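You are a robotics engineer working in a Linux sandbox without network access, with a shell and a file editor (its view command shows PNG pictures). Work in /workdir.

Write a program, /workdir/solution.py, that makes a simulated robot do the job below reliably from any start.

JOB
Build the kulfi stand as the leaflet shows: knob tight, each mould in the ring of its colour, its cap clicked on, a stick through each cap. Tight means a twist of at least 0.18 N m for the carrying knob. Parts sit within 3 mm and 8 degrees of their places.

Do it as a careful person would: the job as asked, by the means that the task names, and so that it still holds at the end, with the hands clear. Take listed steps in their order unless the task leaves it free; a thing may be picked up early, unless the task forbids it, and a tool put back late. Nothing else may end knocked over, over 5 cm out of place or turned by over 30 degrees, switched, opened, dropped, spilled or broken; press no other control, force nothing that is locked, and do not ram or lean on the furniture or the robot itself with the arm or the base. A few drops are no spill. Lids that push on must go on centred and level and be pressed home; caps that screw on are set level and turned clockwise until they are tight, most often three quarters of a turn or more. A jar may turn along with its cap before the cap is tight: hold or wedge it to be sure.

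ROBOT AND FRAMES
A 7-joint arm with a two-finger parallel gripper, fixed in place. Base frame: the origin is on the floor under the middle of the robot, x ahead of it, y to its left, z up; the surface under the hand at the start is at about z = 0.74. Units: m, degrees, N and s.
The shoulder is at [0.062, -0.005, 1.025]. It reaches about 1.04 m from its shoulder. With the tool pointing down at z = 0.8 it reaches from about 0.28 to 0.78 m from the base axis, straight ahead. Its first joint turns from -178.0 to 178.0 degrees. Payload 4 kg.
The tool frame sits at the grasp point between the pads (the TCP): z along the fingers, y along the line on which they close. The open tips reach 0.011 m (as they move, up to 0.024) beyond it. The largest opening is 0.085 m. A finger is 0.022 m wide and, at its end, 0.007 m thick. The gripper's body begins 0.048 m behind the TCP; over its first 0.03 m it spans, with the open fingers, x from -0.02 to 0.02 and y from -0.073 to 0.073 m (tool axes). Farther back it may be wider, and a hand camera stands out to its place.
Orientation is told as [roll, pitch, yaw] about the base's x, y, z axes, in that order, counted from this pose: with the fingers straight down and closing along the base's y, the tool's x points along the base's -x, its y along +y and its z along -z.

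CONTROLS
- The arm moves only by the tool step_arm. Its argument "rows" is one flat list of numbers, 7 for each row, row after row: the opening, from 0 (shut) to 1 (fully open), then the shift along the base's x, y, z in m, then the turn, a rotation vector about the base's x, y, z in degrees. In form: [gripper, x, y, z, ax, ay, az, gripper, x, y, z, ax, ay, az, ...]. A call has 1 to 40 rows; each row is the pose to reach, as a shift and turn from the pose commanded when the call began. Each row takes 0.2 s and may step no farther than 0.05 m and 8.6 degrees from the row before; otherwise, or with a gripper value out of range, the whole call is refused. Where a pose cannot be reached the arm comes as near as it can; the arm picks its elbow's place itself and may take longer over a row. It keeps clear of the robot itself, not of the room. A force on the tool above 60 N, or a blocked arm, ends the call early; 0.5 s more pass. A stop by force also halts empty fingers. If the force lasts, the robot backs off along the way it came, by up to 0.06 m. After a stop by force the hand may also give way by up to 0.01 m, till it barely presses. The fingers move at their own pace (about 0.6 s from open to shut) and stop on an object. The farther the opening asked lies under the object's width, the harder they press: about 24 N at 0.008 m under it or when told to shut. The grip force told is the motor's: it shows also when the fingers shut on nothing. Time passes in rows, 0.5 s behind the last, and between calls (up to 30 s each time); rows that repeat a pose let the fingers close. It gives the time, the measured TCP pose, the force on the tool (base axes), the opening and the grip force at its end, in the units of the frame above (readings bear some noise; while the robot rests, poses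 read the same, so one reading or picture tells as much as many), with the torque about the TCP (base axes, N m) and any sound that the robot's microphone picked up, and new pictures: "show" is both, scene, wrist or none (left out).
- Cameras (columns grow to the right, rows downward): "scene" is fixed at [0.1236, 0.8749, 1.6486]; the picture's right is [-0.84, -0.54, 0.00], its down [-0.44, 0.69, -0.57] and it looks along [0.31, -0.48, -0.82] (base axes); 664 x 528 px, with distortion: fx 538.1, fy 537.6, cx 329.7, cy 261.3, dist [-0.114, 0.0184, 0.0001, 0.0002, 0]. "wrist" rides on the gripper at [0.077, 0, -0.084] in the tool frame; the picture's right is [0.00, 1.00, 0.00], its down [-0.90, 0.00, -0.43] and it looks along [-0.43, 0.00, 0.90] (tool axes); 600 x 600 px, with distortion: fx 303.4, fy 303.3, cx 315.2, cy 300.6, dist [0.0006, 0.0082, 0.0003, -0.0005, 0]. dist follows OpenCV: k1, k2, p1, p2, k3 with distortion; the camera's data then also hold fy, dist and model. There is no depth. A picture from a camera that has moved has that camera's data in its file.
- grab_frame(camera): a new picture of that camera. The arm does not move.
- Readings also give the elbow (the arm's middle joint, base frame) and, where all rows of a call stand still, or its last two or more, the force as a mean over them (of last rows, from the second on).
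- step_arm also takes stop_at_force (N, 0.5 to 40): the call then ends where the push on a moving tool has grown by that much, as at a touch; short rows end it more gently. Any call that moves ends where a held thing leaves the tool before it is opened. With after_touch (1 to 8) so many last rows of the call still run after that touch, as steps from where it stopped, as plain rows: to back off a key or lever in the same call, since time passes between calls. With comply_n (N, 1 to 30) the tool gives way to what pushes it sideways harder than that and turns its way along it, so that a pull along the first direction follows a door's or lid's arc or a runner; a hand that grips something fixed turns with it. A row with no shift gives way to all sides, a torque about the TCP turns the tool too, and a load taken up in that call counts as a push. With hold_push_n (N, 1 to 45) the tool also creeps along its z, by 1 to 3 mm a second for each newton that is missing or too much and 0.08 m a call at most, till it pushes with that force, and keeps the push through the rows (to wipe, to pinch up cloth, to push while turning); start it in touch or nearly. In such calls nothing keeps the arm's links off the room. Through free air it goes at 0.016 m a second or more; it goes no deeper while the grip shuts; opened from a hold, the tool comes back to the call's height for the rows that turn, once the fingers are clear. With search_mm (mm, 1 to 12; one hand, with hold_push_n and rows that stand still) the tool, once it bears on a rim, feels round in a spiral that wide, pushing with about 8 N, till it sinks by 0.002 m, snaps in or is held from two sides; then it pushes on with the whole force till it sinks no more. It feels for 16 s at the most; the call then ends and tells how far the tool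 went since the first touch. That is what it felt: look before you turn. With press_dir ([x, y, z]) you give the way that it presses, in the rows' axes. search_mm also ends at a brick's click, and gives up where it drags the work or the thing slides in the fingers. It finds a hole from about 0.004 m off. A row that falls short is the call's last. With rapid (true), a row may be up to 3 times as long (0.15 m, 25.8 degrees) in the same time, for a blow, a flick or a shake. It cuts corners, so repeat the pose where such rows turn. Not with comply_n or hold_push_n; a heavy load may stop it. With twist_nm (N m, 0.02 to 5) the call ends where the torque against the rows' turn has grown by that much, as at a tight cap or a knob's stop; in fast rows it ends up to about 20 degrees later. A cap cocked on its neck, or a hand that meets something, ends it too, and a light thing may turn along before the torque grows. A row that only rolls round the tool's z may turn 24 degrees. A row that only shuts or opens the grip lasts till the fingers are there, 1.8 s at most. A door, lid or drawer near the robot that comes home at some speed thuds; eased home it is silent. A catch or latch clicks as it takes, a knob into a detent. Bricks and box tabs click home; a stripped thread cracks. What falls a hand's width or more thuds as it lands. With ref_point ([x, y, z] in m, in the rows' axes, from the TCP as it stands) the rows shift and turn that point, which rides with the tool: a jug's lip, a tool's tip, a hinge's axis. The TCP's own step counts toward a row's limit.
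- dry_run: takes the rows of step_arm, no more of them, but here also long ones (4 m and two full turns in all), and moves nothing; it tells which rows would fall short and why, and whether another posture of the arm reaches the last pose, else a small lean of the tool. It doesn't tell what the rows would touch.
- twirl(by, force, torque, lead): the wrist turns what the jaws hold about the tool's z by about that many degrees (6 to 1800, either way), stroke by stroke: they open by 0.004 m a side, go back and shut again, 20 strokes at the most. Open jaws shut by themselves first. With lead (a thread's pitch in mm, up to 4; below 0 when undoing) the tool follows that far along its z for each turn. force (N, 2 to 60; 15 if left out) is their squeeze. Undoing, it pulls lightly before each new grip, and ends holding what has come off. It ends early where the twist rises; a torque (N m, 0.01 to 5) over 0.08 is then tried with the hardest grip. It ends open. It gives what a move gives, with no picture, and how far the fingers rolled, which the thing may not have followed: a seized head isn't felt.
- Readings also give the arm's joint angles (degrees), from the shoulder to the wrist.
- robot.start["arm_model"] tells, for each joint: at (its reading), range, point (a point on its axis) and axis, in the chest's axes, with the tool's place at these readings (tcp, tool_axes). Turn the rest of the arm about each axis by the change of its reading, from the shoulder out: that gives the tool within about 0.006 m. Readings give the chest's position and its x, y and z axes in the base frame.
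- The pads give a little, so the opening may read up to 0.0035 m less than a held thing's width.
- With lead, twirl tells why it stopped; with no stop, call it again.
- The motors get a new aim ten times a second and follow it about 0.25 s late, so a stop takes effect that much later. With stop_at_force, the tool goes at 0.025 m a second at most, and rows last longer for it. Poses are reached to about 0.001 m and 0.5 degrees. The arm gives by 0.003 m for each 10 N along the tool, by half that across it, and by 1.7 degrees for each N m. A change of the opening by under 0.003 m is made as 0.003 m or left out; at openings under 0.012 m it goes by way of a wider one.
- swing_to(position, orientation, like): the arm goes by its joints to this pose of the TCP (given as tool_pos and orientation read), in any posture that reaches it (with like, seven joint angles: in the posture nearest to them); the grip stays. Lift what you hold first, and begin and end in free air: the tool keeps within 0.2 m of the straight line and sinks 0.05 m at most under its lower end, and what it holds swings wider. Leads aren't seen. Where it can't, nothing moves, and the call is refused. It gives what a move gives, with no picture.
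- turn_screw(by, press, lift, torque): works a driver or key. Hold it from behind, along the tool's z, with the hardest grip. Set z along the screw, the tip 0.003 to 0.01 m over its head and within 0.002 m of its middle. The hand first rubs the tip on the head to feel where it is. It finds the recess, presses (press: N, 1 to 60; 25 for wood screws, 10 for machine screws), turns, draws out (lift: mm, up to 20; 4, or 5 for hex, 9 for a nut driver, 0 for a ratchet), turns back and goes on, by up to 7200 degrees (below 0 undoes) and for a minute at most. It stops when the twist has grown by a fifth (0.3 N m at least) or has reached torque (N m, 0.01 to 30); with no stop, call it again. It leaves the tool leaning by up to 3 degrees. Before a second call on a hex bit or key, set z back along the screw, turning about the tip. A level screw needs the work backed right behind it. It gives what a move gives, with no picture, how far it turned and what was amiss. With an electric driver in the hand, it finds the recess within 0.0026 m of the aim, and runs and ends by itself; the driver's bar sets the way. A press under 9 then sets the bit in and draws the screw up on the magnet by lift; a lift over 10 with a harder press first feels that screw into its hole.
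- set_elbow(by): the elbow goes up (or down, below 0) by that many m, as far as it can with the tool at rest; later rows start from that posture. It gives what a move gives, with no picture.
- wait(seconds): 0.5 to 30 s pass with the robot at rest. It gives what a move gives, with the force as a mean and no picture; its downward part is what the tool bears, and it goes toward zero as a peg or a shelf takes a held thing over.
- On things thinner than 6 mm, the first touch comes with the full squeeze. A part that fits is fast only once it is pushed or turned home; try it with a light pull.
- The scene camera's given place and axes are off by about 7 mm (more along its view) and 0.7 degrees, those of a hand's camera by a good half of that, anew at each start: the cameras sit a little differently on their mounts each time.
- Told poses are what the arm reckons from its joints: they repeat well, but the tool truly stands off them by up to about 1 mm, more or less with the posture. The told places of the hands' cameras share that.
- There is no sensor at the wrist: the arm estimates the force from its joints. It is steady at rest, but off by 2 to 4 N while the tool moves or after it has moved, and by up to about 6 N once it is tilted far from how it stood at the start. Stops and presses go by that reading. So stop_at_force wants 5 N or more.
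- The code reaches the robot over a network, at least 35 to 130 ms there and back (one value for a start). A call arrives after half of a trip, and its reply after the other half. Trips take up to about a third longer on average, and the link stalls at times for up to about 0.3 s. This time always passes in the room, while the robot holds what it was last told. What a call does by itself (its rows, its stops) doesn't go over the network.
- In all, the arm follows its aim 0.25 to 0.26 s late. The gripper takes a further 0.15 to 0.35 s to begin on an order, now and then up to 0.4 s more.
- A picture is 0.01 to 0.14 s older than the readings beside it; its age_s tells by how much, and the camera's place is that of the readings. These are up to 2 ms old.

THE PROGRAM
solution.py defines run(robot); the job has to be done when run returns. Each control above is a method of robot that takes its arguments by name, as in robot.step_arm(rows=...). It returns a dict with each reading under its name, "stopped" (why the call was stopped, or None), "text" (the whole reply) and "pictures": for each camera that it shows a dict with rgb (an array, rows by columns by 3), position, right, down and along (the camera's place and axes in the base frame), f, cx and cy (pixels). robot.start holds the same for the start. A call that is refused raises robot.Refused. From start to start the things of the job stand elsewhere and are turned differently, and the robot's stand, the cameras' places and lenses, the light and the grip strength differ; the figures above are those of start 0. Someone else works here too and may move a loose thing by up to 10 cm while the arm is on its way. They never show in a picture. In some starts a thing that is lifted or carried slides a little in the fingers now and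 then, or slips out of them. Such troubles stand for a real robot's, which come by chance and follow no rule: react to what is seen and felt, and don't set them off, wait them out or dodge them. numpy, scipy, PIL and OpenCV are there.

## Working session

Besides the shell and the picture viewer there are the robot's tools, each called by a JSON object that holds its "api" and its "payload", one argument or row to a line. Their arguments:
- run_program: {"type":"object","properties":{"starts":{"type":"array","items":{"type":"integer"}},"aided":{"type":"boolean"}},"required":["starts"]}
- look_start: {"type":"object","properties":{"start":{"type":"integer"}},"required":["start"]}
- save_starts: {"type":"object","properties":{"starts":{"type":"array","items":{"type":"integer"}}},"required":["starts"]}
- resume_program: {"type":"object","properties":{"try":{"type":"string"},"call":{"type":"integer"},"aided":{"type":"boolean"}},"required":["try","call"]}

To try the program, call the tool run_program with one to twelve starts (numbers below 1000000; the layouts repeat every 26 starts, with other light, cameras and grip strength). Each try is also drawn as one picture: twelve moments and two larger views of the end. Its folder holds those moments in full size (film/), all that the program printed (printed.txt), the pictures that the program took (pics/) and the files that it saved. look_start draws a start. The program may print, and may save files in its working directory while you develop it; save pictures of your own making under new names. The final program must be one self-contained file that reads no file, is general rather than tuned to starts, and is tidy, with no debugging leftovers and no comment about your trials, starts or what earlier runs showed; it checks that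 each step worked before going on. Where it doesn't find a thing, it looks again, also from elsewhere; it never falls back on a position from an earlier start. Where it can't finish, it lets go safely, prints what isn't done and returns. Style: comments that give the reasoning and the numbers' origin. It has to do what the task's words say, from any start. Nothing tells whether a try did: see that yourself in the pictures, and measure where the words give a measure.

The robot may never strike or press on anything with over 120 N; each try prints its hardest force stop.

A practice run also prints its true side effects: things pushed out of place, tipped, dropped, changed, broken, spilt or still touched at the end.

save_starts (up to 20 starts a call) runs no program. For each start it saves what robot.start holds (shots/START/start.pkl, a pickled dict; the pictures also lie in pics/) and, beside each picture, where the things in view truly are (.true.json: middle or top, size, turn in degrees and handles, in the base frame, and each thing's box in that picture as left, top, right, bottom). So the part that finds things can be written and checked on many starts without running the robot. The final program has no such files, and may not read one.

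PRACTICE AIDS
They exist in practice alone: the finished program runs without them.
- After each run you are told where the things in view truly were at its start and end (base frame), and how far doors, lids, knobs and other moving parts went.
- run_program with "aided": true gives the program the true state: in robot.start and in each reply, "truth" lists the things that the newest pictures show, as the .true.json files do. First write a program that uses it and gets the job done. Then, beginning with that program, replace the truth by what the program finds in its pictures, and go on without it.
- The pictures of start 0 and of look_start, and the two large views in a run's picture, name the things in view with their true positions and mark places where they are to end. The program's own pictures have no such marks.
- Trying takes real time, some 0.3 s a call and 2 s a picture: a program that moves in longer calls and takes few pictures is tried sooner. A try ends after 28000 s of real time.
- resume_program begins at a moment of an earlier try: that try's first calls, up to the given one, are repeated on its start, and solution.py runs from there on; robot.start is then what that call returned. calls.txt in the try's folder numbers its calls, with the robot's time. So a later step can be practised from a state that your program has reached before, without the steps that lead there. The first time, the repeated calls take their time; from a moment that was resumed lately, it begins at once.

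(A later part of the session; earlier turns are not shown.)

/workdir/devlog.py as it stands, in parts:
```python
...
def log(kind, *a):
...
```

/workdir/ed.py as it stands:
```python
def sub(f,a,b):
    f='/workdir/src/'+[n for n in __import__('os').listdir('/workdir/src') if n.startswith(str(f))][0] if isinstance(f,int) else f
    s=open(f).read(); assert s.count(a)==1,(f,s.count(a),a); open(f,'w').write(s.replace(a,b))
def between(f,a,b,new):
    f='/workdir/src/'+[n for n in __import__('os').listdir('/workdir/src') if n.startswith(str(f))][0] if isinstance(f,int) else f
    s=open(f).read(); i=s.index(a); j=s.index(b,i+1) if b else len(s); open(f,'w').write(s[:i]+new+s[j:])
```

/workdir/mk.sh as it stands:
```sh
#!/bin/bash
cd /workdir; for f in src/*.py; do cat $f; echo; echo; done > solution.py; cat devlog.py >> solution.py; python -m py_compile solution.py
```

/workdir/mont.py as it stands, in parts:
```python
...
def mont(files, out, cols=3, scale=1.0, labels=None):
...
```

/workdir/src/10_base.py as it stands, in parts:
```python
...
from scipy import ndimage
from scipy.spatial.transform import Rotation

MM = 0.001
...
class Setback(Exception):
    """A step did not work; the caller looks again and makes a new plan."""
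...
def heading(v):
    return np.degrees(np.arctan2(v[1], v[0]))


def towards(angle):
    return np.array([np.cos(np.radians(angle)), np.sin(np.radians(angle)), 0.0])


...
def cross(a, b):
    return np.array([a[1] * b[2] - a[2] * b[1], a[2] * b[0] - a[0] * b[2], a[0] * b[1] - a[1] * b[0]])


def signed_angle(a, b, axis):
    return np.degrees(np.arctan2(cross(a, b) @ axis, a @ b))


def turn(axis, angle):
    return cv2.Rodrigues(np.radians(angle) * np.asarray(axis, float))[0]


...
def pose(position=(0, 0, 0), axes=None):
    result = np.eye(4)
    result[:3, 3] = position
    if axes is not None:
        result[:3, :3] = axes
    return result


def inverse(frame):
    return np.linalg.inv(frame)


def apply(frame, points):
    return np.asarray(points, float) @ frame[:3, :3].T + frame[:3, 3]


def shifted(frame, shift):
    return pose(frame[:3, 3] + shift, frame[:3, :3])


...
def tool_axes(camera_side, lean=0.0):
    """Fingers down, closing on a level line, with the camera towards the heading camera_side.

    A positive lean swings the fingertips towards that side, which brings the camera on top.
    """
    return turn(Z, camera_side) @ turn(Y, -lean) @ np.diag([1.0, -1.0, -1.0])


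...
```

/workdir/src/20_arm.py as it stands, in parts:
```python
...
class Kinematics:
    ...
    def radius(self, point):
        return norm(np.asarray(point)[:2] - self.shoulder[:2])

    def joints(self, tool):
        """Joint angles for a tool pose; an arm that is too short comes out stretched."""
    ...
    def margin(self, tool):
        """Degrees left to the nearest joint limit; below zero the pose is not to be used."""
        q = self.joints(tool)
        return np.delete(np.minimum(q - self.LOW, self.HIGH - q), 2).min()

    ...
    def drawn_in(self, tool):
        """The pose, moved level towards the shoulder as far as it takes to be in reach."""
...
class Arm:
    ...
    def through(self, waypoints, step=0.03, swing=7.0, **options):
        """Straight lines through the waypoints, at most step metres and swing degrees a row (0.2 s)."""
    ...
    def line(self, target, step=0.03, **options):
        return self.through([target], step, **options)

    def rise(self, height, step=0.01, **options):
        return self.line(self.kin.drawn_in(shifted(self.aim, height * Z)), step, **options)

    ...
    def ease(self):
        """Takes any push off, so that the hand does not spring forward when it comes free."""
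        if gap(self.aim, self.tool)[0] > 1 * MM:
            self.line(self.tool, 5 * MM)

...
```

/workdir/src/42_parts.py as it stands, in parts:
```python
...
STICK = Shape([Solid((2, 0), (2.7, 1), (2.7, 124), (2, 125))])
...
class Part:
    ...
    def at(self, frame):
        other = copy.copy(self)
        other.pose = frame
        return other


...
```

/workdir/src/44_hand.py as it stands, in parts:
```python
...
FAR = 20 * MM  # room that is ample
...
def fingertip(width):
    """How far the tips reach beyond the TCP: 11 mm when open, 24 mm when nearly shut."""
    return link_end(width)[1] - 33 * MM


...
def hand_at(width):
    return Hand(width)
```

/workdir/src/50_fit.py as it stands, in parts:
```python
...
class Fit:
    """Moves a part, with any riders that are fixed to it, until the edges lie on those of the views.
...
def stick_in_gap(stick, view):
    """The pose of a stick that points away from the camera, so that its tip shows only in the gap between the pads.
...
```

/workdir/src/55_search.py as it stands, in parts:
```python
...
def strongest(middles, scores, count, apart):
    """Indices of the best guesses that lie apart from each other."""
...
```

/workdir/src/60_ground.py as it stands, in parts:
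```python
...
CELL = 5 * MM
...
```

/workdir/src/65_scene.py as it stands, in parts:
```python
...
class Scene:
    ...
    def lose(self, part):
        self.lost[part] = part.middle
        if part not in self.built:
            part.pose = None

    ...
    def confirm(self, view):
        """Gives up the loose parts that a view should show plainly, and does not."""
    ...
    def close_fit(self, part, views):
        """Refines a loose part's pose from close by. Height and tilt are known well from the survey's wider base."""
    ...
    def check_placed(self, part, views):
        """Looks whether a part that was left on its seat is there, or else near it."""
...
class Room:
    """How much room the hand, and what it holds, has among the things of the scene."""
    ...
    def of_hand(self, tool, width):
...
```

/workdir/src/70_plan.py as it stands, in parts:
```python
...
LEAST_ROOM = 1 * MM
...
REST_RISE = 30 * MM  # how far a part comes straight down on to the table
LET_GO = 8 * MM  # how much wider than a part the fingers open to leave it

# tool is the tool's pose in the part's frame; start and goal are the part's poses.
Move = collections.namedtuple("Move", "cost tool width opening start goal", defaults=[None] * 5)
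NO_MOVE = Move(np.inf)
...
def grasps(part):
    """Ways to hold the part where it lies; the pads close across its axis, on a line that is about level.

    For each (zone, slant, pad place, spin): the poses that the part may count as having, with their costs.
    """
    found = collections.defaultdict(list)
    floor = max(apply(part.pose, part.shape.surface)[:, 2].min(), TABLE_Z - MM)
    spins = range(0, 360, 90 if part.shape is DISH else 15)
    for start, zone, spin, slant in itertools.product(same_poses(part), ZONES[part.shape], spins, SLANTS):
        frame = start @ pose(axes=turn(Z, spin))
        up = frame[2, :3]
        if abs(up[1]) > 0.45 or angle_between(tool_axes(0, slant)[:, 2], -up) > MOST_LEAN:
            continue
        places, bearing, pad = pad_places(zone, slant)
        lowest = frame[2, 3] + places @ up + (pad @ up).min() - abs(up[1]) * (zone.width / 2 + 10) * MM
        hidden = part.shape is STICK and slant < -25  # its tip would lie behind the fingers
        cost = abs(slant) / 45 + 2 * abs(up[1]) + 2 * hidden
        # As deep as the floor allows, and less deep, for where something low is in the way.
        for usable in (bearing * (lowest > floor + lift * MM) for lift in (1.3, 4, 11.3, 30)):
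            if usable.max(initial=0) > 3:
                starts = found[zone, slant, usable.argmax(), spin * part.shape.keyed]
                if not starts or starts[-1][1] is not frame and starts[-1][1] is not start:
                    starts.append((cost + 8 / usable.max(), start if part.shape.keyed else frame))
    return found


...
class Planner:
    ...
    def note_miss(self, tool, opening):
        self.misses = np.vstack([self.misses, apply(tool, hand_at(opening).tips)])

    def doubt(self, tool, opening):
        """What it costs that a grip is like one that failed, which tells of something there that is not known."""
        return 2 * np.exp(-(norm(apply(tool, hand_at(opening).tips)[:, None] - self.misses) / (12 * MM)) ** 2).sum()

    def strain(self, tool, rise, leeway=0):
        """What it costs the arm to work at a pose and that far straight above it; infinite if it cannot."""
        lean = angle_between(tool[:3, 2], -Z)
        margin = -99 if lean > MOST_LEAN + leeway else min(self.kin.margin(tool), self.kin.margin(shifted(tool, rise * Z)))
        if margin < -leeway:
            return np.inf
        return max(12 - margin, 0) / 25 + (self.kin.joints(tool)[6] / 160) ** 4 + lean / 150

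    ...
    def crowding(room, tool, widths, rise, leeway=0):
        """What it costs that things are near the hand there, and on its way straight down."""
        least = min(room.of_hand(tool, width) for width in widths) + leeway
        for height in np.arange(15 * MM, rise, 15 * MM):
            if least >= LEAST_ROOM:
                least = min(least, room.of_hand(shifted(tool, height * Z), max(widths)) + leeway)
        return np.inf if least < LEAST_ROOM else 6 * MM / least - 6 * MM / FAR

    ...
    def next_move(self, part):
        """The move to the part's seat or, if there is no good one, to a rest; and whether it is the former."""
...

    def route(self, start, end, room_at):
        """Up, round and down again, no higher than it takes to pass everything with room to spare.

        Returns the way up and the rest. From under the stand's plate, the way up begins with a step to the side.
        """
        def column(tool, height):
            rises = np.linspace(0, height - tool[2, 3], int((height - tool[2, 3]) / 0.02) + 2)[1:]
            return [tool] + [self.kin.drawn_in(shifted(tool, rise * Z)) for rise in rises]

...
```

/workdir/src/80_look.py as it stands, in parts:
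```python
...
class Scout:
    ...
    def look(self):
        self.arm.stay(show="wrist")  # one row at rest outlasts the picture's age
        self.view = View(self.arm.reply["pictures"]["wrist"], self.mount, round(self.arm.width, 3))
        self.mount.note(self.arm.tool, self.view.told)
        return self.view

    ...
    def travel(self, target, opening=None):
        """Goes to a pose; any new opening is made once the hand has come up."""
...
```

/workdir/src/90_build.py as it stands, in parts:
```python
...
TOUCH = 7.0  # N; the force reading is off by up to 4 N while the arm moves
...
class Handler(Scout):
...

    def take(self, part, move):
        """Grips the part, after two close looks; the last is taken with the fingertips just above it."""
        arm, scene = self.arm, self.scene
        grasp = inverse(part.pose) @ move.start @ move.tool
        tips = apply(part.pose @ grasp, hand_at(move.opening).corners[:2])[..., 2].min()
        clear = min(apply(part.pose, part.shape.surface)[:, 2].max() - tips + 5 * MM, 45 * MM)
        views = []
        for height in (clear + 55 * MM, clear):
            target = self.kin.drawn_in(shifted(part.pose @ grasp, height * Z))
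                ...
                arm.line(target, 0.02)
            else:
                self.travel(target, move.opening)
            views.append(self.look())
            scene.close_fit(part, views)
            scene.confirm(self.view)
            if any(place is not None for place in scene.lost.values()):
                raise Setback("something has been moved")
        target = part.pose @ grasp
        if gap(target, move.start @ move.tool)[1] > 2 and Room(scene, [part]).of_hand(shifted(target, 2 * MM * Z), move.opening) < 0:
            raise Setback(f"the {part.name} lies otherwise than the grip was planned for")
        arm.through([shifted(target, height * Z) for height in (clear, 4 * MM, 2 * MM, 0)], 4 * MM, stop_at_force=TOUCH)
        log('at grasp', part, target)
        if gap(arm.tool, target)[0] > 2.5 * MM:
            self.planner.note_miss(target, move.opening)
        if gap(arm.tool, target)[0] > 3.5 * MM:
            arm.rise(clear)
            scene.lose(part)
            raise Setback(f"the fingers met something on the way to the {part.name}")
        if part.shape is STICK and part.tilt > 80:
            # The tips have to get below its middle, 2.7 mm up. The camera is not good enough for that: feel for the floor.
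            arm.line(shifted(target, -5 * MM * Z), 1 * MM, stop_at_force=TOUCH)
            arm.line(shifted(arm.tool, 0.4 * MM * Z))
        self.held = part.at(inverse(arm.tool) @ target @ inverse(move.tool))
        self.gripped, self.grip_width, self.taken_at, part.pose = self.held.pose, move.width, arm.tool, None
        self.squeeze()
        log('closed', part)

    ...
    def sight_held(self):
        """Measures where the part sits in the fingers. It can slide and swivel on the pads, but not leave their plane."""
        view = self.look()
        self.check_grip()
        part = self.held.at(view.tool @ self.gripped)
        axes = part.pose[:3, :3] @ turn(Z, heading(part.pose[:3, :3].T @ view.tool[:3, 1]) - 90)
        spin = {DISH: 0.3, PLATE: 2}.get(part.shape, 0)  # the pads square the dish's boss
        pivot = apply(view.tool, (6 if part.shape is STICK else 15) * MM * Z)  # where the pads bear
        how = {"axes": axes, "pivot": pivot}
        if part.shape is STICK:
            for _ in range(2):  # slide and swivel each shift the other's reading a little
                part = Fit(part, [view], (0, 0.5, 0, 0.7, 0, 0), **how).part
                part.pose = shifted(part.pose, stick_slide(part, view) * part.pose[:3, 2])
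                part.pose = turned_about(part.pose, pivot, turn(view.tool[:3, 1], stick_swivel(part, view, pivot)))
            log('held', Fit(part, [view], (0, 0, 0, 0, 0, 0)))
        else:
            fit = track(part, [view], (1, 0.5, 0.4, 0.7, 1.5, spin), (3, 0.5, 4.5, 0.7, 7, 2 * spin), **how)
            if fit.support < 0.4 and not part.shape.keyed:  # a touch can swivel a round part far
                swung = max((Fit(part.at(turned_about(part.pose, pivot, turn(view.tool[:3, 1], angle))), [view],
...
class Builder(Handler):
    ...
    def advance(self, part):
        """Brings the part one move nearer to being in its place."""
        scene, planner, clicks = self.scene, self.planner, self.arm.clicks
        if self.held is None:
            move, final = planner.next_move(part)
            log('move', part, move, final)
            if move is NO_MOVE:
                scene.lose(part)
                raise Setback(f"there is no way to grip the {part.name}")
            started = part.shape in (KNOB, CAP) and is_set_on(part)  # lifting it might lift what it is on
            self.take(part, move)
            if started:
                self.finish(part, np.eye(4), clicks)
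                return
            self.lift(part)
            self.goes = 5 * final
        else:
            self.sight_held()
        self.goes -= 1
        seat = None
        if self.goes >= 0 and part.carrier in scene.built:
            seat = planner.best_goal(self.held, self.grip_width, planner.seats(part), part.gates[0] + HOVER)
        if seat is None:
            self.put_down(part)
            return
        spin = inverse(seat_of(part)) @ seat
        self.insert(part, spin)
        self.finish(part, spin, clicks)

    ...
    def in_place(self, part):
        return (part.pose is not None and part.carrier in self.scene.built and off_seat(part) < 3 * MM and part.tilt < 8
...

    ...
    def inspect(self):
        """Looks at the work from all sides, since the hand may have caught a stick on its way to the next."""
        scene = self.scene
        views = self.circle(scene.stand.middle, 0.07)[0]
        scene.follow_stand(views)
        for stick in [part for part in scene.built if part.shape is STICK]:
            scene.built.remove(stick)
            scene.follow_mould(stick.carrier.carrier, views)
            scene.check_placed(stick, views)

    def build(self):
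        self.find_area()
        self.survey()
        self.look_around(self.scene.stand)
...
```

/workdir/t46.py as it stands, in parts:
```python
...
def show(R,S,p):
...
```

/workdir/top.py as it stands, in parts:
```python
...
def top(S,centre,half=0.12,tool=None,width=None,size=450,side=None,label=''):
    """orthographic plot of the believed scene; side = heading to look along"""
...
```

View /workdir/v/a.png

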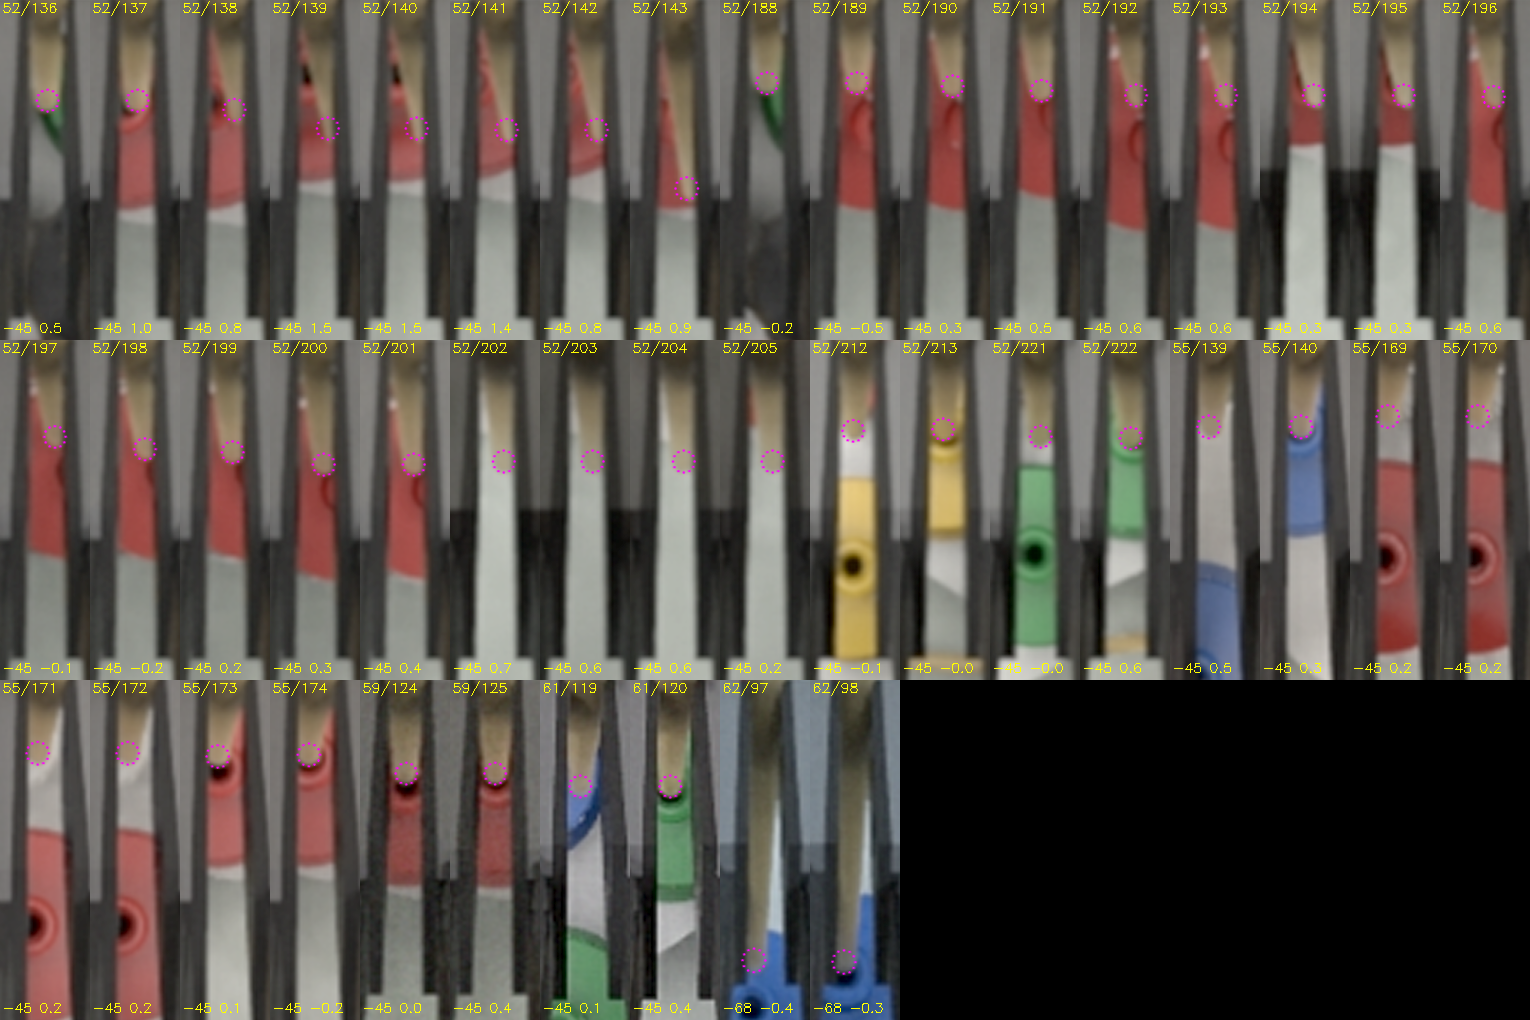

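```bash
cd /workdir; export OMP_NUM_THREADS=1 OPENBLAS_NUM_THREADS=1; python - <<'E'
from ed import *
sub(10,'from scipy.spatial.transform','from scipy.spatial import KDTree\nfrom scipy.spatial.transform')
sub(70,'''LET_GO = 8 * MM  # how much wider than a part the fingers open to leave it
''','''LET_GO = 8 * MM  # how much wider than a part the fingers open to leave it
SHUT = 2 * MM  # the opening at which the fingertips serve as one
''')
sub(70,'''        hidden = part.shape is STICK and slant < -25  # its tip would lie behind the fingers
        cost = abs(slant) / 45 + 2 * abs(up[1]) + 2 * hidden
''','''        cost = abs(slant) / 45 + 2 * abs(up[1])
        if part.shape is STICK and slant < -25:  # its tip would lie behind its other end, or show only between the pads
            cost += 4 if slant > -42 else 1
''')
sub(70,'''    def route(self''','''    def presses(self, part):
        """Poses, with their costs, in which the shut fingertips bear on the part; leaning, with an edge across its axis."""
        points, way = apply(part.pose, part.shape.surface), heading(part.pose[:3, 2])
        spots = [points[points[:, 2] > points[:, 2].max() - 1 * MM].mean(0)]
        if part.shape is STICK:
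            spots = apply(part.pose, np.outer(np.linspace(0.1, 0.9, 5), STICK.height * Z)) + STICK.radius * Z
        for spot, spin, lean, roll, aside in itertools.product(spots, range(0, 360, 90), range(-45, 46, 15), (-12, 0, 12),
                                                               (-4, 0, 4)):
            face = pose(spot, turn(Z, way) @ turn(X, roll) @ turn(Y, lean))
            edge = np.sign(lean) * (8 if spin % 180 else 10.5)
            tool = face @ pose([-edge * MM, aside * MM, fingertip(SHUT)], tool_axes(spin))
            yield self.strain(tool, 45 * MM) + abs(roll) / 12 + abs(aside) / 4 + self.doubt(tool, SHUT), tool

    def way_out(self, part):
        """For a part that is hemmed in: where to press on it, and the shift that gives it most room; or None."""
        room, points = Room(self.scene, [part]), apply(part.pose, part.shape.surface)
        walls = np.vstack([room.things, room.floor])
        walls = KDTree(walls[walls[:, 2] > points[:, 2].min() + 3 * MM, :2])

        def space(shift):
            return np.minimum(walls.query((points + shift)[:, :2])[0], 3 * FAR)

        def merit(shift):  # nearer to the robot, the hand has more ways to lean
            return np.mean(space(shift)) + space(shift).min() - 0.1 * self.kin.radius(part.middle + shift)

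        def free(shift):  # moved across its axis, a lying part rolls out from under the fingers
            rolled = abs(shift @ cross(part.pose[:3, 2], Z))
            return rolled < 20 * MM and (space(shift) < 0.7 * CELL).mean() < (space(0) < 0.7 * CELL).mean() + 0.05

        def passes(tool, shift):
            return all(self.kin.margin(stage) > 0 and room.of_hand(stage, SHUT) > LEAST_ROOM
                       for stage in (shifted(tool, share * shift) for share in np.linspace(1, 0, 7)))

        shifts = [shift for way in range(0, 360, 6)
                  for shift in itertools.takewhile(free, np.outer(np.arange(0.01, 0.11, 0.01), towards(way)))]
        presses = [(cost + self.crowding(room, tool, [SHUT], 60 * MM), tool) for cost, tool in self.presses(part) if cost < 99]
        presses = [tool for cost, tool in sorted(presses, key=cost_of)[:30] if cost < 99]
        return next(((tool, shift) for shift in sorted(shifts, key=merit, reverse=True) if merit(shift) > merit(0) + 3 * MM
                     for tool in presses if passes(tool, shift)), None)

    def route(self''')
between(90,'    def take(self','        target = part.pose @ grasp\n','''    def approach(self, part, tool, opening):
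        """Takes two close looks on the way to a pose at the part, the last with the fingertips just above it.

        Returns that pose as it has to be after these looks, and how far above it the tool stands.
        """
        scene, views, relative = self.scene, [], inverse(part.pose) @ tool
        tips = apply(tool, hand_at(opening).corners[:2])[..., 2].min()
        clear = min(apply(part.pose, part.shape.surface)[:, 2].max() - tips + 5 * MM, 45 * MM)
        for height in (clear + 55 * MM, clear):
            target = self.kin.drawn_in(shifted(part.pose @ relative, height * Z))
            if views:
                self.arm.line(target, 0.02)
            else:
                self.travel(target, opening)
            views.append(self.look())
            scene.close_fit(part, views)
            scene.confirm(self.view)
            if any(place is not None for place in scene.lost.values()):
                raise Setback("something has been moved")
        return part.pose @ relative, clear

    def draw_out(self, part, tool, shift):
        """Bears on the part with the shut fingertips and draws it along: they hold it better than the table does."""
        arm = self.arm
        target, _ = self.approach(part, tool, SHUT)
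        self.planner.note_miss(target, SHUT)  # should it still be there afterwards
        arm.line(shifted(target, -3 * MM * Z), 1.5 * MM, stop_at_force=TOUCH)
        pressed = shifted(arm.tool, -8 * arm.GIVE * Z)
        log('at grasp', part, target)
        arm.through([pressed, pressed, shifted(pressed, shift)], 4 * MM, stop_at_force=25)
        log('text', 'drawn', shift / MM, (arm.tool - arm.aim)[:3, 3] / MM)
        arm.ease()
        arm.rise(15 * MM)

    def take(self, part, move):
        arm, scene = self.arm, self.scene
        target, clear = self.approach(part, move.start @ move.tool, move.opening)
''')
sub(90,'        target = part.pose @ grasp\n','')
sub(90,'''            if move is NO_MOVE:
                scene.lose(part)
''','''            if move is NO_MOVE:
                if part in scene.checked and not part.shape.keyed and (way_out := planner.way_out(part)):
                    self.draw_out(part, *way_out)
                scene.lose(part)
''')
sub(90,'''        if part.shape is STICK:
            for _ in range(2):''','''        if part.shape is STICK and 38 < signed_angle(-Z, self.gripped[:3, 2], -Y) < 75:
            part.pose = stick_in_gap(part, view)
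            log('held', Fit(part, [view], (0, 0, 0, 0, 0, 0)))
        elif part.shape is STICK:
            for _ in range(2):''')
sub(90,'''            scene.check_placed(stick, views)

''','''            scene.check_placed(stick, views)
            if self.in_place(stick):
                scene.built.append(stick)

''')
sub(90,"arm.line(shifted(arm.tool, 0.4 * MM * Z))","arm.line(shifted(arm.tool, -0.5 * MM * Z))")
E
cat > t52.py <<'E'
from t46 import *
ims=[]
H=inverse(pose(axes=tool_axes(0,-45))); print(np.degrees(np.arctan2(-H[0,2],-H[2,2])),signed_angle(-Z,H[:3,2],-Y))
for run,n,name in (('024_start52',1488,'stick for the green cap'),('024_start58',1549,'stick for the blue cap'),('024_start58',1608,'stick for the blue cap'),('024_start59',1614,'stick for the blue cap'),('024_start65',1609,'stick for the green cap'),('024_start55',1170,'knob')):
    R=Run(run); S=R.scene(n); p=S.by[name]; t=time.time(); w=Planner(S,R.K).way_out(p); print(run,round(time.time()-t),w and (w[1],w[0][:3,2],R.K.joints(w[0]).round()))
    im=top(S,p.middle,half=.15,tool=w and w[0],width=SHUT,label=run); c=p.middle
    if w:
        p.pose=shifted(p.pose,w[1]); im=np.minimum(im,top(S,c,half=.15)); show(R,S,p)
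    ims.append(im)
mont(ims,'v/a.png',3)
E
python t52.py
```

```text
45.0 -45.0
024_start52 4 (array([-0.09 ,  0.009,  0.   ]), array([ 0.,  0., -1.]), array([22., 49.,  0., 85.,  0., 45., 74.]))
stick for the green cap [0.521 0.222 0.742] 90 False 6.6 (0, 0, 90, array([ 26.,  47.,   0.,  93.,  -0.,  41., -19.]), array([ 40.,  44.,   0.,  99.,   0.,  37., -75.])) 4
024_start58 2 None
024_start58 2 None
024_start59 3 (array([0.09 , 0.009, 0.   ]), array([ 0.208,  0.253, -0.945]), array([ 14.,  48.,   0.,  92., -26.,  27., -71.]))
stick for the blue cap [0.76  0.229 0.743] 90 False 8.0 (15, 15, 90, array([18., 72.,  0., 33.,  2., 59., -6.]), array([ 39.,  48.,   0.,  92.,  24.,  39., -97.])) 1
024_start65 3 (array([0.057, 0.019, 0.   ]), array([ 0.23 ,  0.118, -0.966]), array([  8.,  50.,   0.,  86., -10.,  30., -62.]))
stick for the green cap [0.766 0.148 0.743] 90 False 8.0 (15, 15, 90, array([11., 69.,  0., 41., -5., 56., 18.]), array([-37.,  47.,   0.,  95.,  24.,  38., -98.])) 1
024_start55 1 (array([ 0.031, -0.095,  0.   ]), array([ 0.,  0., -1.]), array([-76.,  55.,   0.,  65.,  -0.,  60., -97.]))
knob [ 0.244 -0.702  0.755] 68 False 8.8 (0, 23, 90, array([-75.,  75.,   0.,  24.,   0.,  81.,  -8.]), array([-48.,  46.,   0., 102., -42.,  34., 109.])) 2
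```

View /workdir/v/a.png

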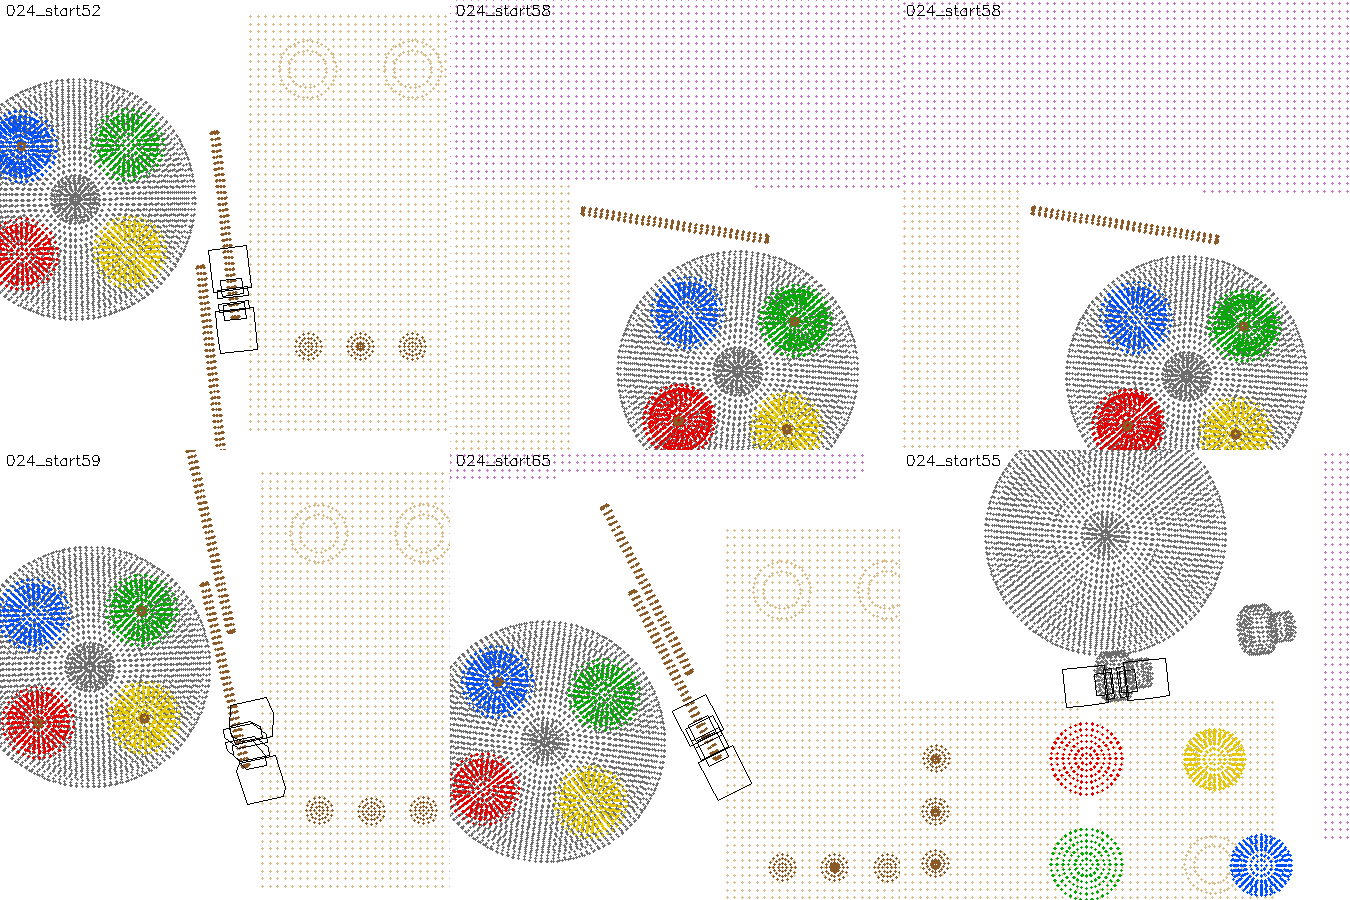

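```bash
cd /workdir; export OMP_NUM_THREADS=1 OPENBLAS_NUM_THREADS=1; grep -n -A12 "^def strongest" src/55_search.py; python - <<'E'
from ed import *
sub(70,'''        if part.shape is STICK and slant < -25:  # its tip would lie behind its other end, or show only between the pads
            cost += 4 if slant > -42 else 1
''','''        if part.shape is STICK:  # the camera would see its tip from the side, which tells little, or behind its other end
            cost += 2 * (slant < -25) + 4 * (25 < slant < 42)
''')
between(70,'''        return next(((tool, shift) for shift in sorted''','    def route(','''        ways = [way for index in strongest(np.array(shifts), np.array([merit(shift) for shift in shifts]), 10, 0.025)
                for way in itertools.islice(((tool, shifts[index]) for tool in presses if passes(tool, shifts[index])), 1)]
        return min(ways, key=lambda way: outlook(way[1]), default=None)

''')
sub(70,'''        shifts = [shift for way in range(0, 360, 6)
''','''        def outlook(shift):
            return min(self.next_move(part.at(shifted(part.pose, shift)))[0].cost, 20) - 60 * merit(shift)

        shifts = [shift for way in range(0, 360, 6)
''')
E
python t52.py
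```

```text
84:def strongest(middles, scores, count, apart):
85-    """Indices of the best guesses that lie apart from each other."""
86-    left, chosen = np.argsort(-scores), []
87-    while len(left) and len(chosen) < count:
88-        chosen.append(left[0])
89-        left = left[norm(middles[left] - middles[left[0]]) > apart]
90-    return chosen
91-
92-
93-def resting_guesses(part, views, region, step, axes, highest):
94-    """Middles and axes for every likely place and way of resting, with the underside between the table and highest."""
95-    shape = part.shape
96-    axes = np.array(resting_axes(shape) if axes is None else axes)
45.0 -45.0
024_start52 14 (array([-0.09 ,  0.009,  0.   ]), array([ 0.,  0., -1.]), array([22., 49.,  0., 85.,  0., 45., 74.]))
stick for the green cap [0.521 0.222 0.742] 90 False 6.6 (0, 0, 90, array([ 26.,  47.,   0.,  93.,  -0.,  41., -19.]), array([ 40.,  44.,   0.,  99.,   0.,  37., -75.])) 1
024_start58 2 None
024_start58 2 None
024_start59 8 (array([0.09 , 0.009, 0.   ]), array([ 0.208,  0.253, -0.945]), array([ 14.,  48.,   0.,  92., -26.,  27., -71.]))
stick for the blue cap [0.76  0.229 0.743] 90 False 8.0 (15, 15, 90, array([18., 72.,  0., 33.,  2., 59., -6.]), array([ 39.,  48.,   0.,  92.,  24.,  39., -97.])) 1
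024_start65 10 (array([0.057, 0.019, 0.   ]), array([ 0.23 ,  0.118, -0.966]), array([  8.,  50.,   0.,  86., -10.,  30., -62.]))
stick for the green cap [0.766 0.148 0.743] 90 False 8.0 (15, 15, 90, array([11., 69.,  0., 41., -5., 56., 18.]), array([-37.,  47.,   0.,  95.,  24.,  38., -98.])) 1
024_start55 15 (array([0.009, 0.09 , 0.   ]), array([ 0.03 , -0.257, -0.966]), array([-75.,  47.,   0.,  85.,   4.,  33.,  78.]))
knob [ 0.222 -0.517  0.755] 68 False 3.1 (20, 52, 0, array([-62.,  44.,   0., 102.,  38.,  28., -46.]), array([-25.,  55.,   0., 113.,  77.,  54.,  16.])) 2
```

```bash
cd /workdir; export OMP_NUM_THREADS=1 OPENBLAS_NUM_THREADS=1; python res.py 024_start55 161 "knob" 6; python chk.py
```

```text
resume at call 152
undefined B in _p 2505
undefined B in log 2526
undefined B in run 2556
unused local v in log 2526
unused local B in _i 2566
attr never read other 934
attr never read other 934
```

```bash
cd /workdir; export OMP_NUM_THREADS=1 OPENBLAS_NUM_THREADS=1; python res.py 024_start55 170 "knob" 6
```

```text
resume at call 170
```

{"api": "resume_program", "payload": {
  "try": "024_start55",
  "call": 170,
  "aided": true
}}

```text
start 55: the program ran to its end; ended at 993 s after 259 calls; force stops 0; side effects: none; picture: runs/025_start55/film.png
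truly, at the start (base frame, m): kulfi stand middle [0.306, -0.593, 0.806], turned -5.0 degrees; drip dish middle [0.505, -0.655, 0.759], turned -180.0 degrees; holder plate middle [0.639, -0.438, 0.766], turned -117.0 degrees; spacer tube middle [0.114, -0.518, 0.771], turned 37.0 degrees; red mould middle [0.017, -0.665, 0.786], turned -180.0 degrees; bamboo stick middle [0.157, -0.48, 0.812], turned 180.0 degrees; yellow mould middle [0.157, -0.665, 0.786], turned 180.0 degrees; bamboo stick middle [0.122, -0.48, 0.812], turned -180.0 degrees; green mould middle [-0.038, -0.737, 0.776], turned 159.0 degrees; bamboo stick middle [0.087, -0.48, 0.812], turned 180.0 degrees; blue mould middle [0.087, -0.696, 0.786], turned 9.0 degrees; bamboo stick middle [0.052, -0.48, 0.812], turned -180.0 degrees; carrying knob middle [0.064, -0.436, 0.766], turned 154.0 degrees; red mould cap middle [0.157, -0.58, 0.76], turned 180.0 degrees; yellow mould cap middle [-0.053, -0.58, 0.76], turned 180.0 degrees; green mould cap middle [0.087, -0.58, 0.76], turned 180.0 degrees
truly, at the end (base frame, m): kulfi stand middle [0.304, -0.593, 0.806], turned -4.0 degrees; drip dish middle [0.304, -0.593, 0.759], turned -94.0 degrees; holder plate middle [0.305, -0.593, 0.807], turned 175.0 degrees; spacer tube middle [0.305, -0.593, 0.838], turned -4.0 degrees; red mould middle [0.016, -0.665, 0.786], turned -180.0 degrees; bamboo stick middle [0.156, -0.48, 0.812], turned -180.0 degrees; yellow mould middle [0.156, -0.665, 0.786], turned -180.0 degrees; bamboo stick middle [0.121, -0.48, 0.812], turned -180.0 degrees; green mould middle [-0.038, -0.737, 0.776], turned 159.0 degrees; bamboo stick middle [0.086, -0.48, 0.812], turned -180.0 degrees; blue mould middle [0.086, -0.696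, 0.786], turned 9.0 degrees; bamboo stick middle [0.051, -0.48, 0.812], turned -180.0 degrees; carrying knob middle [0.304, -0.593, 0.876], turned -43.0 degrees; red mould cap middle [0.156, -0.58, 0.76], turned -180.0 degrees; yellow mould cap middle [-0.054, -0.58, 0.76], turned -180.0 degrees; green mould cap middle [0.086, -0.58, 0.76], turned -180.0 degrees
Not done: blue mould, green mould, yellow mould, red mould, blue cap, green cap, yellow cap, red cap, stick for the blue cap, stick for the green cap, stick for the yellow cap, stick for the red cap.
```

```bash
cd /workdir; cat tl.sh; sed 's/  */ /g' $(ls -d runs/* | tail -1)/log.txt | grep -v stroke | cut -c1-170 | head -70
```

```text
#!/bin/bash
d=$(ls -d /workdir/runs/* | tail -1); sed 's/  */ /g; s/ F \[.*//' $d/log.txt | grep -v "TRUTH\|FORCE$\| stand pic\| carrier pic\| around " | head -${1:-30} | cut -c1-${2:-135}
 448.7 == knob final cost inf call 0
 448.7 SETBACK there is no way to grip the knob F [ 1. -0.9 0.9]
 448.7 around knob F [ 1. -0.9 0.9]
 463.7 find knob [0.17 0.67 0.99 3.25] [ 213. -606. 756.] err [ 0.4 -1.2 0.5] tilt 67.7/67 pic 4
 463.7 == knob final cost inf call 9
 488.9 close pic 5 [-0.4 1. 0.1 1.5 -0. 2.2] sup 0.58/0.57 seen 0.3 err [-0. -0.2 0.6] tilt 66.2/67 0.94
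 491.2 close pic 6 [0. 0.2 0.1 1.6 0. 2.3] sup 0.61/0.57 seen 0.3 err [-0. -0.1 0.7] tilt 64.7/67 0.94
 493.4 call 14 stopped in row 5: FORCE
 493.4 at grasp [ 0.23 -0.25 -0.74] F [-1.3 0.5 0.7]
 499.3 z 54.2 F [-0.3 0.7 -0.4] T [ 0. -0.17 0.02] w 1.9 drawn [ 9.41 89.51 0. ] [0.19 0.09 0.54]
 500.3 SETBACK there is no way to grip the knob F [-0.9 -0.3 -1.1]
 500.3 around knob F [-0.9 -0.3 -1.1]
 517.0 find knob [0.16 0.58 1. 3.32] [ 213. -591. 763.] err [ 0.3 -0.8 -0.3] tilt 132.9/134 pic 10
 517.0 == knob final cost inf call 26
 551.7 close pic 11 [-0.7 0.3 0.7 -0.4 -0.4 -1.1] sup 0.59/0.58 seen 1.0 err [-0.4 -0.5 0.3] tilt 133.4/134 0.99
 554.1 close pic 12 [-0.1 0.1 -0.1 -0.5 -0.3 -0.7] sup 0.54/0.54 seen 1.9 err [-0.4 -0.4 0.2] tilt 133.9/134 0.99
 556.2 at grasp [-0.26 0.62 -3.32] F [ 0.4 0. -3. ]
 561.4 z 58.0 F [0.9 0.8 0.5] T [-0.16 -0.07 -0.01] w 1.5 drawn [ 8.36 79.56 0. ] [ 0.44 -0.16 0.54]
 562.4 SETBACK there is no way to grip the knob F [ 0. 0.7 -1.1]
 562.4 around knob F [ 0. 0.7 -1.1]
 577.4 find knob [0.5 0.78 0.94 4. ] [ 221. -506. 756.] err [ 0.6 -0. -0.2] tilt 180.0/180 pic 16
 577.4 == knob REST cost 10.9 slant 135 w 33/39 tcp [-11. 0. 5.] call 43
 592.0 close pic 17 [ 0.1 -0. 0.1 0. 0. 0. ] sup 0.58/0.56 seen 1.0 err [ 0.7 -0.1 -0. ] tilt 180.0/180 0.99
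 594.2 close pic 18 [0.3 0.6 0.7 0. 0. 0. ] sup 0.66/0.66 seen 2.0 err [1. 0.6 0.7] tilt 180.0/180 0.99
 597.2 at grasp [-0.11 0.46 -0. ] F [ 0.8 -1.3 0.2]
 598.6 closed 33.7 30.5 F [ 1. -1.4 0.4]
 607.5 held pic 19 [-2.2 -0.1 2.3 0.5 2.2 0. ] sup 0.73/0.29 seen 0.8 err [-0. -0.5 -0.1] tilt 88.1/91
 610.9 call 55 stopped in row 9: FORCE
 610.9 lowered -4.0 [0.13 0.49 1.6 ] F [-0.4 0.1 -1.5]
 614.0 == knob final cost 2.8 slant -23 w 33/47 tcp [ 6. 0. 36.] call 57
 623.7 close pic 20 [-0.4 0.8 0. 0. 0. -0.8] sup 0.79/0.79 seen 1.0 err [ 0.4 -0.1 -0.7] tilt 90.0/90 0.83
 626.0 close pic 21 [-0.1 0.2 0.3 0. 0. -0.3] sup 0.71/0.70 seen 2.0 err [ 0.3 0.1 -0.3] tilt 90.0/90 0.85
 629.1 at grasp [ 0.21 0.23 -0.45] F [-0.2 -3.9 -0.7]
 630.5 closed 33.7 29.0 F [-0.1 -3.8 -0.3]
 640.3 held pic 22 [ 0.1 -0. 0.1 0.2 0. 0. ] sup 0.82/0.82 seen 0.8 err [-0.1 -0.1 0.9] tilt 0.1/0
 640.3 stand pic 22 [-0.9 -0.2 1.2 0. 0. 0. ] sup 0.81/0.79 seen 2.0 err [-0.6 -0.6 1.2] tilt 0.0/0
 643.0 held pic 23 [-0. -0. 0.1 0.2 0. 0. ] sup 0.82/0.82 seen 0.8 err [-0.1 -0.4 0.5] tilt 0.2/0
 643.0 stand pic 23 [ 0.1 -0. 1.1 0. 0. -0.1] sup 0.80/0.81 seen 3.9 err [-0.5 -0.7 1.1] tilt 0.0/0
 646.9 call 71 stopped in row 13: FORCE
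 646.9 lowered -5.0 [0.35 0.51 9.11] F [ 1.6 -1.3 -1.4]
 664.6 call 80 stopped in row 12: the torque grew by the amount asked
 724.3 call 112 stopped in row 13: the torque grew by the amount asked
 768.2 call 137 stopped in row 6: the torque grew by the amount asked
 885.9 call 198 stopped in row 12: the torque grew by the amount asked
 913.1 call 212 stopped in row 13: the torque grew by the amount asked
 941.5 call 226 stopped in row 9: the torque grew by the amount asked
 948.9 call 231 stopped in row 5: the torque grew by the amount asked
 960.6 call 238 stopped in row 5: the torque grew by the amount asked
 985.2 stand pic 24 [-1.6 0.2 1.4 0. 0. 0.5] sup 0.83/0.61 seen 2.4 err [-0.2 -0.4 1.4] tilt 0.0/0
 985.2 placed pic 24 [ 0.9 -0. 0.6 0. 0. 0. ] sup 0.65/0.67 seen 1.0 err [ 0.7 -0.5 -0. ] tilt 0.0/0 1.1
 992.6 END calls 258 pics 24 cpu 65
```

```bash
cd /workdir; export OMP_NUM_THREADS=1 OPENBLAS_NUM_THREADS=1; python res.py 024_start52 488 "stick for the green cap" 7
```

```text
resume at call 488
```

{"api": "resume_program", "payload": {
  "try": "024_start52",
  "call": 488,
  "aided": true
}}

```text
start 52: the program ran to its end; ended at 1259 s after 69 calls; force stops 0; side effects: none; picture: runs/026_start52/film.png
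truly, at the start (base frame, m): kulfi stand middle [0.628, 0.313, 0.806], turned -90.0 degrees; drip dish middle [0.705, 0.505, 0.759], turned -90.0 degrees; holder plate middle [0.493, 0.656, 0.765], turned -154.0 degrees; spacer tube middle [0.57, 0.181, 0.771], turned -17.0 degrees; red mould middle [0.715, 0.017, 0.786], turned -90.0 degrees; bamboo stick middle [0.53, 0.157, 0.812], turned -90.0 degrees; yellow mould middle [0.501, 0.008, 0.786], turned -6.0 degrees; bamboo stick middle [0.53, 0.122, 0.812], turned -90.0 degrees; green mould middle [0.814, 0.052, 0.776], turned -56.0 degrees; bamboo stick middle [0.53, 0.087, 0.812], turned -90.0 degrees; blue mould middle [0.715, 0.087, 0.786], turned -90.0 degrees; bamboo stick middle [0.53, 0.052, 0.812], turned -90.0 degrees; carrying knob middle [0.483, 0.138, 0.766], turned -63.0 degrees; red mould cap middle [0.641, 0.161, 0.76], turned -94.0 degrees; yellow mould cap middle [0.802, -0.099, 0.75], turned -114.0 degrees; green mould cap middle [0.63, 0.087, 0.76], turned -90.0 degrees
truly, at the end (base frame, m): kulfi stand middle [0.628, 0.313, 0.806], turned -90.0 degrees; drip dish middle [0.628, 0.313, 0.759], turned 1.0 degrees; holder plate middle [0.628, 0.312, 0.807], turned -89.0 degrees; spacer tube middle [0.628, 0.313, 0.838], turned -27.0 degrees; red mould middle [0.591, 0.348, 0.79], turned -146.0 degrees; bamboo stick middle [0.607, 0.226, 0.743], turned 100.0 degrees; yellow mould middle [0.593, 0.276, 0.79], turned -6.0 degrees; bamboo stick middle [0.664, 0.277, 0.821], turned -124.0 degrees; green mould middle [0.664, 0.277, 0.79], turned 39.0 degrees; bamboo stick middle [0.664, 0.349, 0.82], turned -139.0 degrees; blue mould middle [0.663, 0.349, 0.79], turned -74.0 degrees; bamboo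 stick middle [0.49, 0.057, 0.812], turned -80.0 degrees; carrying knob middle [0.628, 0.313, 0.876], turned -54.0 degrees; red mould cap middle [0.591, 0.348, 0.827], turned 151.0 degrees; yellow mould cap middle [0.593, 0.276, 0.827], turned -70.0 degrees; green mould cap middle [0.664, 0.277, 0.827], turned -120.0 degrees
Not done: stick for the yellow cap, stick for the red cap.
```

```bash
cd /workdir; sed 's/  */ /g' $(ls -d runs/* | tail -1)/log.txt | grep -v "stroke\| stand pic" | cut -c1-170 | head -70
```

```text
1099.7 == stick for the green cap final cost inf call 0
1099.7 SETBACK there is no way to grip the stick for the green cap F [-1.2 -0.3 -1.8]
1099.7 around stick for the green cap F [-1.2 -0.3 -1.8]
1115.7 find stick for the green cap [0.44 0.68 1. 4. ] [611. 212. 742.] err [ 0. 0.1 -1.5] tilt 90.0/90 pic 4
1115.7 grounded stick for the green cap 1.17 F [-0.1 -1.9 -1.9]
1115.7 == stick for the green cap final cost inf call 9
1140.6 close pic 5 [ 0.3 -0.3 0. 0. 0. 0.1] sup 0.78/0.78 seen 0.6 err [ 0.2 -0.2 -0.3] tilt 90.0/90 0.97
1142.7 close pic 6 [0.1 0.1 0.3 0. 0. 0. ] sup 0.78/0.78 seen 0.8 err [ 0.3 -0.1 -0. ] tilt 90.0/90 0.96
1144.3 call 14 stopped in row 5: FORCE
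1144.3 at grasp [-0.06 0.13 4.12] F [-0.9 -1.2 -0.5]
1150.1 z 28.2 F [-1.1 -0.8 -1.4] T [ 0.38 -0.09 -0.12] w 1.3 drawn [-89.51 9.41 0. ] [-0.09 0.19 -0.46]
1151.0 SETBACK there is no way to grip the stick for the green cap F [-1.1 -0.8 -1.6]
1151.0 around stick for the green cap F [-1.1 -0.8 -1.6]
1169.5 gone pic 10 [-0.2 0.4 0. -0.4 0.4 0. ] sup 0.07/0.07 seen 2.9 err [ 56.2 -12.6 0.5] tilt 0.5/0 0.995049504950495 stick for the red cap
1169.5 find stick for the green cap [0.36 0.65 0.95 4. ] [477. 126. 837.] err [ 0.2 -0.4 25.2] tilt 0.0/0 pic 10
1169.5 find stick for the red cap [0.23 0.84 0.99 0.96] [489. 57. 812.] err [-0.8 -0.4 0.5] tilt 0.1/0 pic 10
1169.5 find stick for the red cap [0.15 0.53 0.88 3.2 ] [605. 226. 751.] err [-2.3 -0.5 7.6] tilt 78.8/90 pic 10
1169.5 grounded stick for the red cap 3.88 F [-1.9 -1.5 -1.9]
1169.5 == stick for the green cap final cost 0.4 slant 0 w 5/19 tcp [ 0. 0. 120.] call 26
1185.4 close pic 11 [ 1.2 0.5 -0.1 0. 0. 0. ] sup 0.63/0.63 seen 1.0 err [ 1.3 0. 25.1] tilt 0.0/0 0.98
1185.4 confirm stick for the yellow cap [0. 0.98] pic 11 err [39.8 -5.3 0.5] tilt 0.1/0
1185.4 SETBACK something has been moved F [-0.3 -0.7 -1.2]
1185.4 around stick for the yellow cap F [-0.3 -0.7 -1.2]
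1198.2 find stick for the yellow cap [0.32 0.8 1. 2.86] [489. 57. 812.] err [-0.6 -0.3 0.1] tilt 0.0/0 pic 15
1198.2 == stick for the green cap final cost 0.4 slant 0 w 5/19 tcp [ 0. 0. 120.] call 38
1209.9 close pic 16 [ 0.5 0.2 -0. 0. 0. 0. ] sup 0.64/0.64 seen 1.0 err [ 0.9 -0.1 23.6] tilt 0.0/0 0.98
1212.0 close pic 17 [-0. -0. 0. 0. 0. 0.] sup 0.64/0.64 seen 2.0 err [ 0.9 -0.1 23.6] tilt 0.0/0 0.96
1214.9 at grasp [-0.21 0.3 -0.24] F [-1.2 -0.7 0.1]
1216.3 closed 5.6 37.3 F [-1.1 -0.7 0.2]
1224.0 held pic 18 [0. 0. 0. 0. 0. 0.] sup 0.73/0.73 seen 0.7 err [ 2.8 -2.6 22.9] tilt 3.9/0
1224.0 SETBACK the stick for the green cap has slid in the fingers F [-1.8 -1. -1. ]
1225.7 held pic 19 [0. 0. 0. 0. 0. 0.] sup 0.74/0.74 seen 0.7 err [ 2.9 -2.6 22.7] tilt 3.9/0
1228.3 held pic 20 [0. 0. 0. 0. 0. 0.] sup 0.62/0.62 seen 0.6 err [ 2.6 -5.5 22.3] tilt 1.2/3
1228.3 carrier pic 20 [ 0. -0.1 0. -0.1 -0.7 0. ] sup 0.48/0.48 seen 1.4 err [ 0.4 -0.4 -0. ] tilt 0.6/0
1230.5 aim off 6.82 0.67 F [-0.7 -1.1 9.2]
1231.3 held pic 21 [0. 0. 0. 0. 0. 0.] sup 0.73/0.73 seen 0.7 err [ 0.7 -1.2 1.2] tilt 3.8/5
1231.3 SETBACK the stick for the green cap has slid in the fingers F [-0.8 -1.1 9. ]
1233.0 held pic 22 [0. 0. 0. 0. 0. 0.] sup 0.72/0.72 seen 0.7 err [ 0.8 -1.3 1.1] tilt 3.6/5
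1236.4 aim off 6.77 0.39 F [-1.3 0.9 -1.7]
1237.1 held pic 23 [0. 0. 0. 0. 0. 0.] sup 0.78/0.78 seen 0.7 err [-0.6 0.1 0.9] tilt 1.4/1
1237.1 carrier pic 23 [-0.5 -0.5 -0. -0.6 -0.1 0. ] sup 0.48/0.48 seen 1.6 err [ 0. -1.4 -0. ] tilt 1.1/0
1241.2 held pic 24 [0. 0. 0. 0. 0. 0.] sup 0.77/0.77 seen 0.7 err [ 1.3 -1.3 0.9] tilt 1.2/1
1241.2 carrier pic 24 [-0.3 0. -0. -0.5 0.1 0. ] sup 0.46/0.45 seen 2.8 err [-0.3 -1.3 -0.1] tilt 1.5/0
1249.9 call 63 stopped in row 33: FORCE
1249.9 lowered -5.0 [1.38 0.1 2.36] F [ 0.1 -0.2 -0.8]
1253.3 placed pic 25 [ 0.2 -0.2 -0.6 0.1 2.1 0. ] sup 0.83/0.63 seen 0.4 err [-0.4 -0.3 -2.4] tilt 2.1/2 0.7
1258.5 END calls 68 pics 25 cpu 48
```

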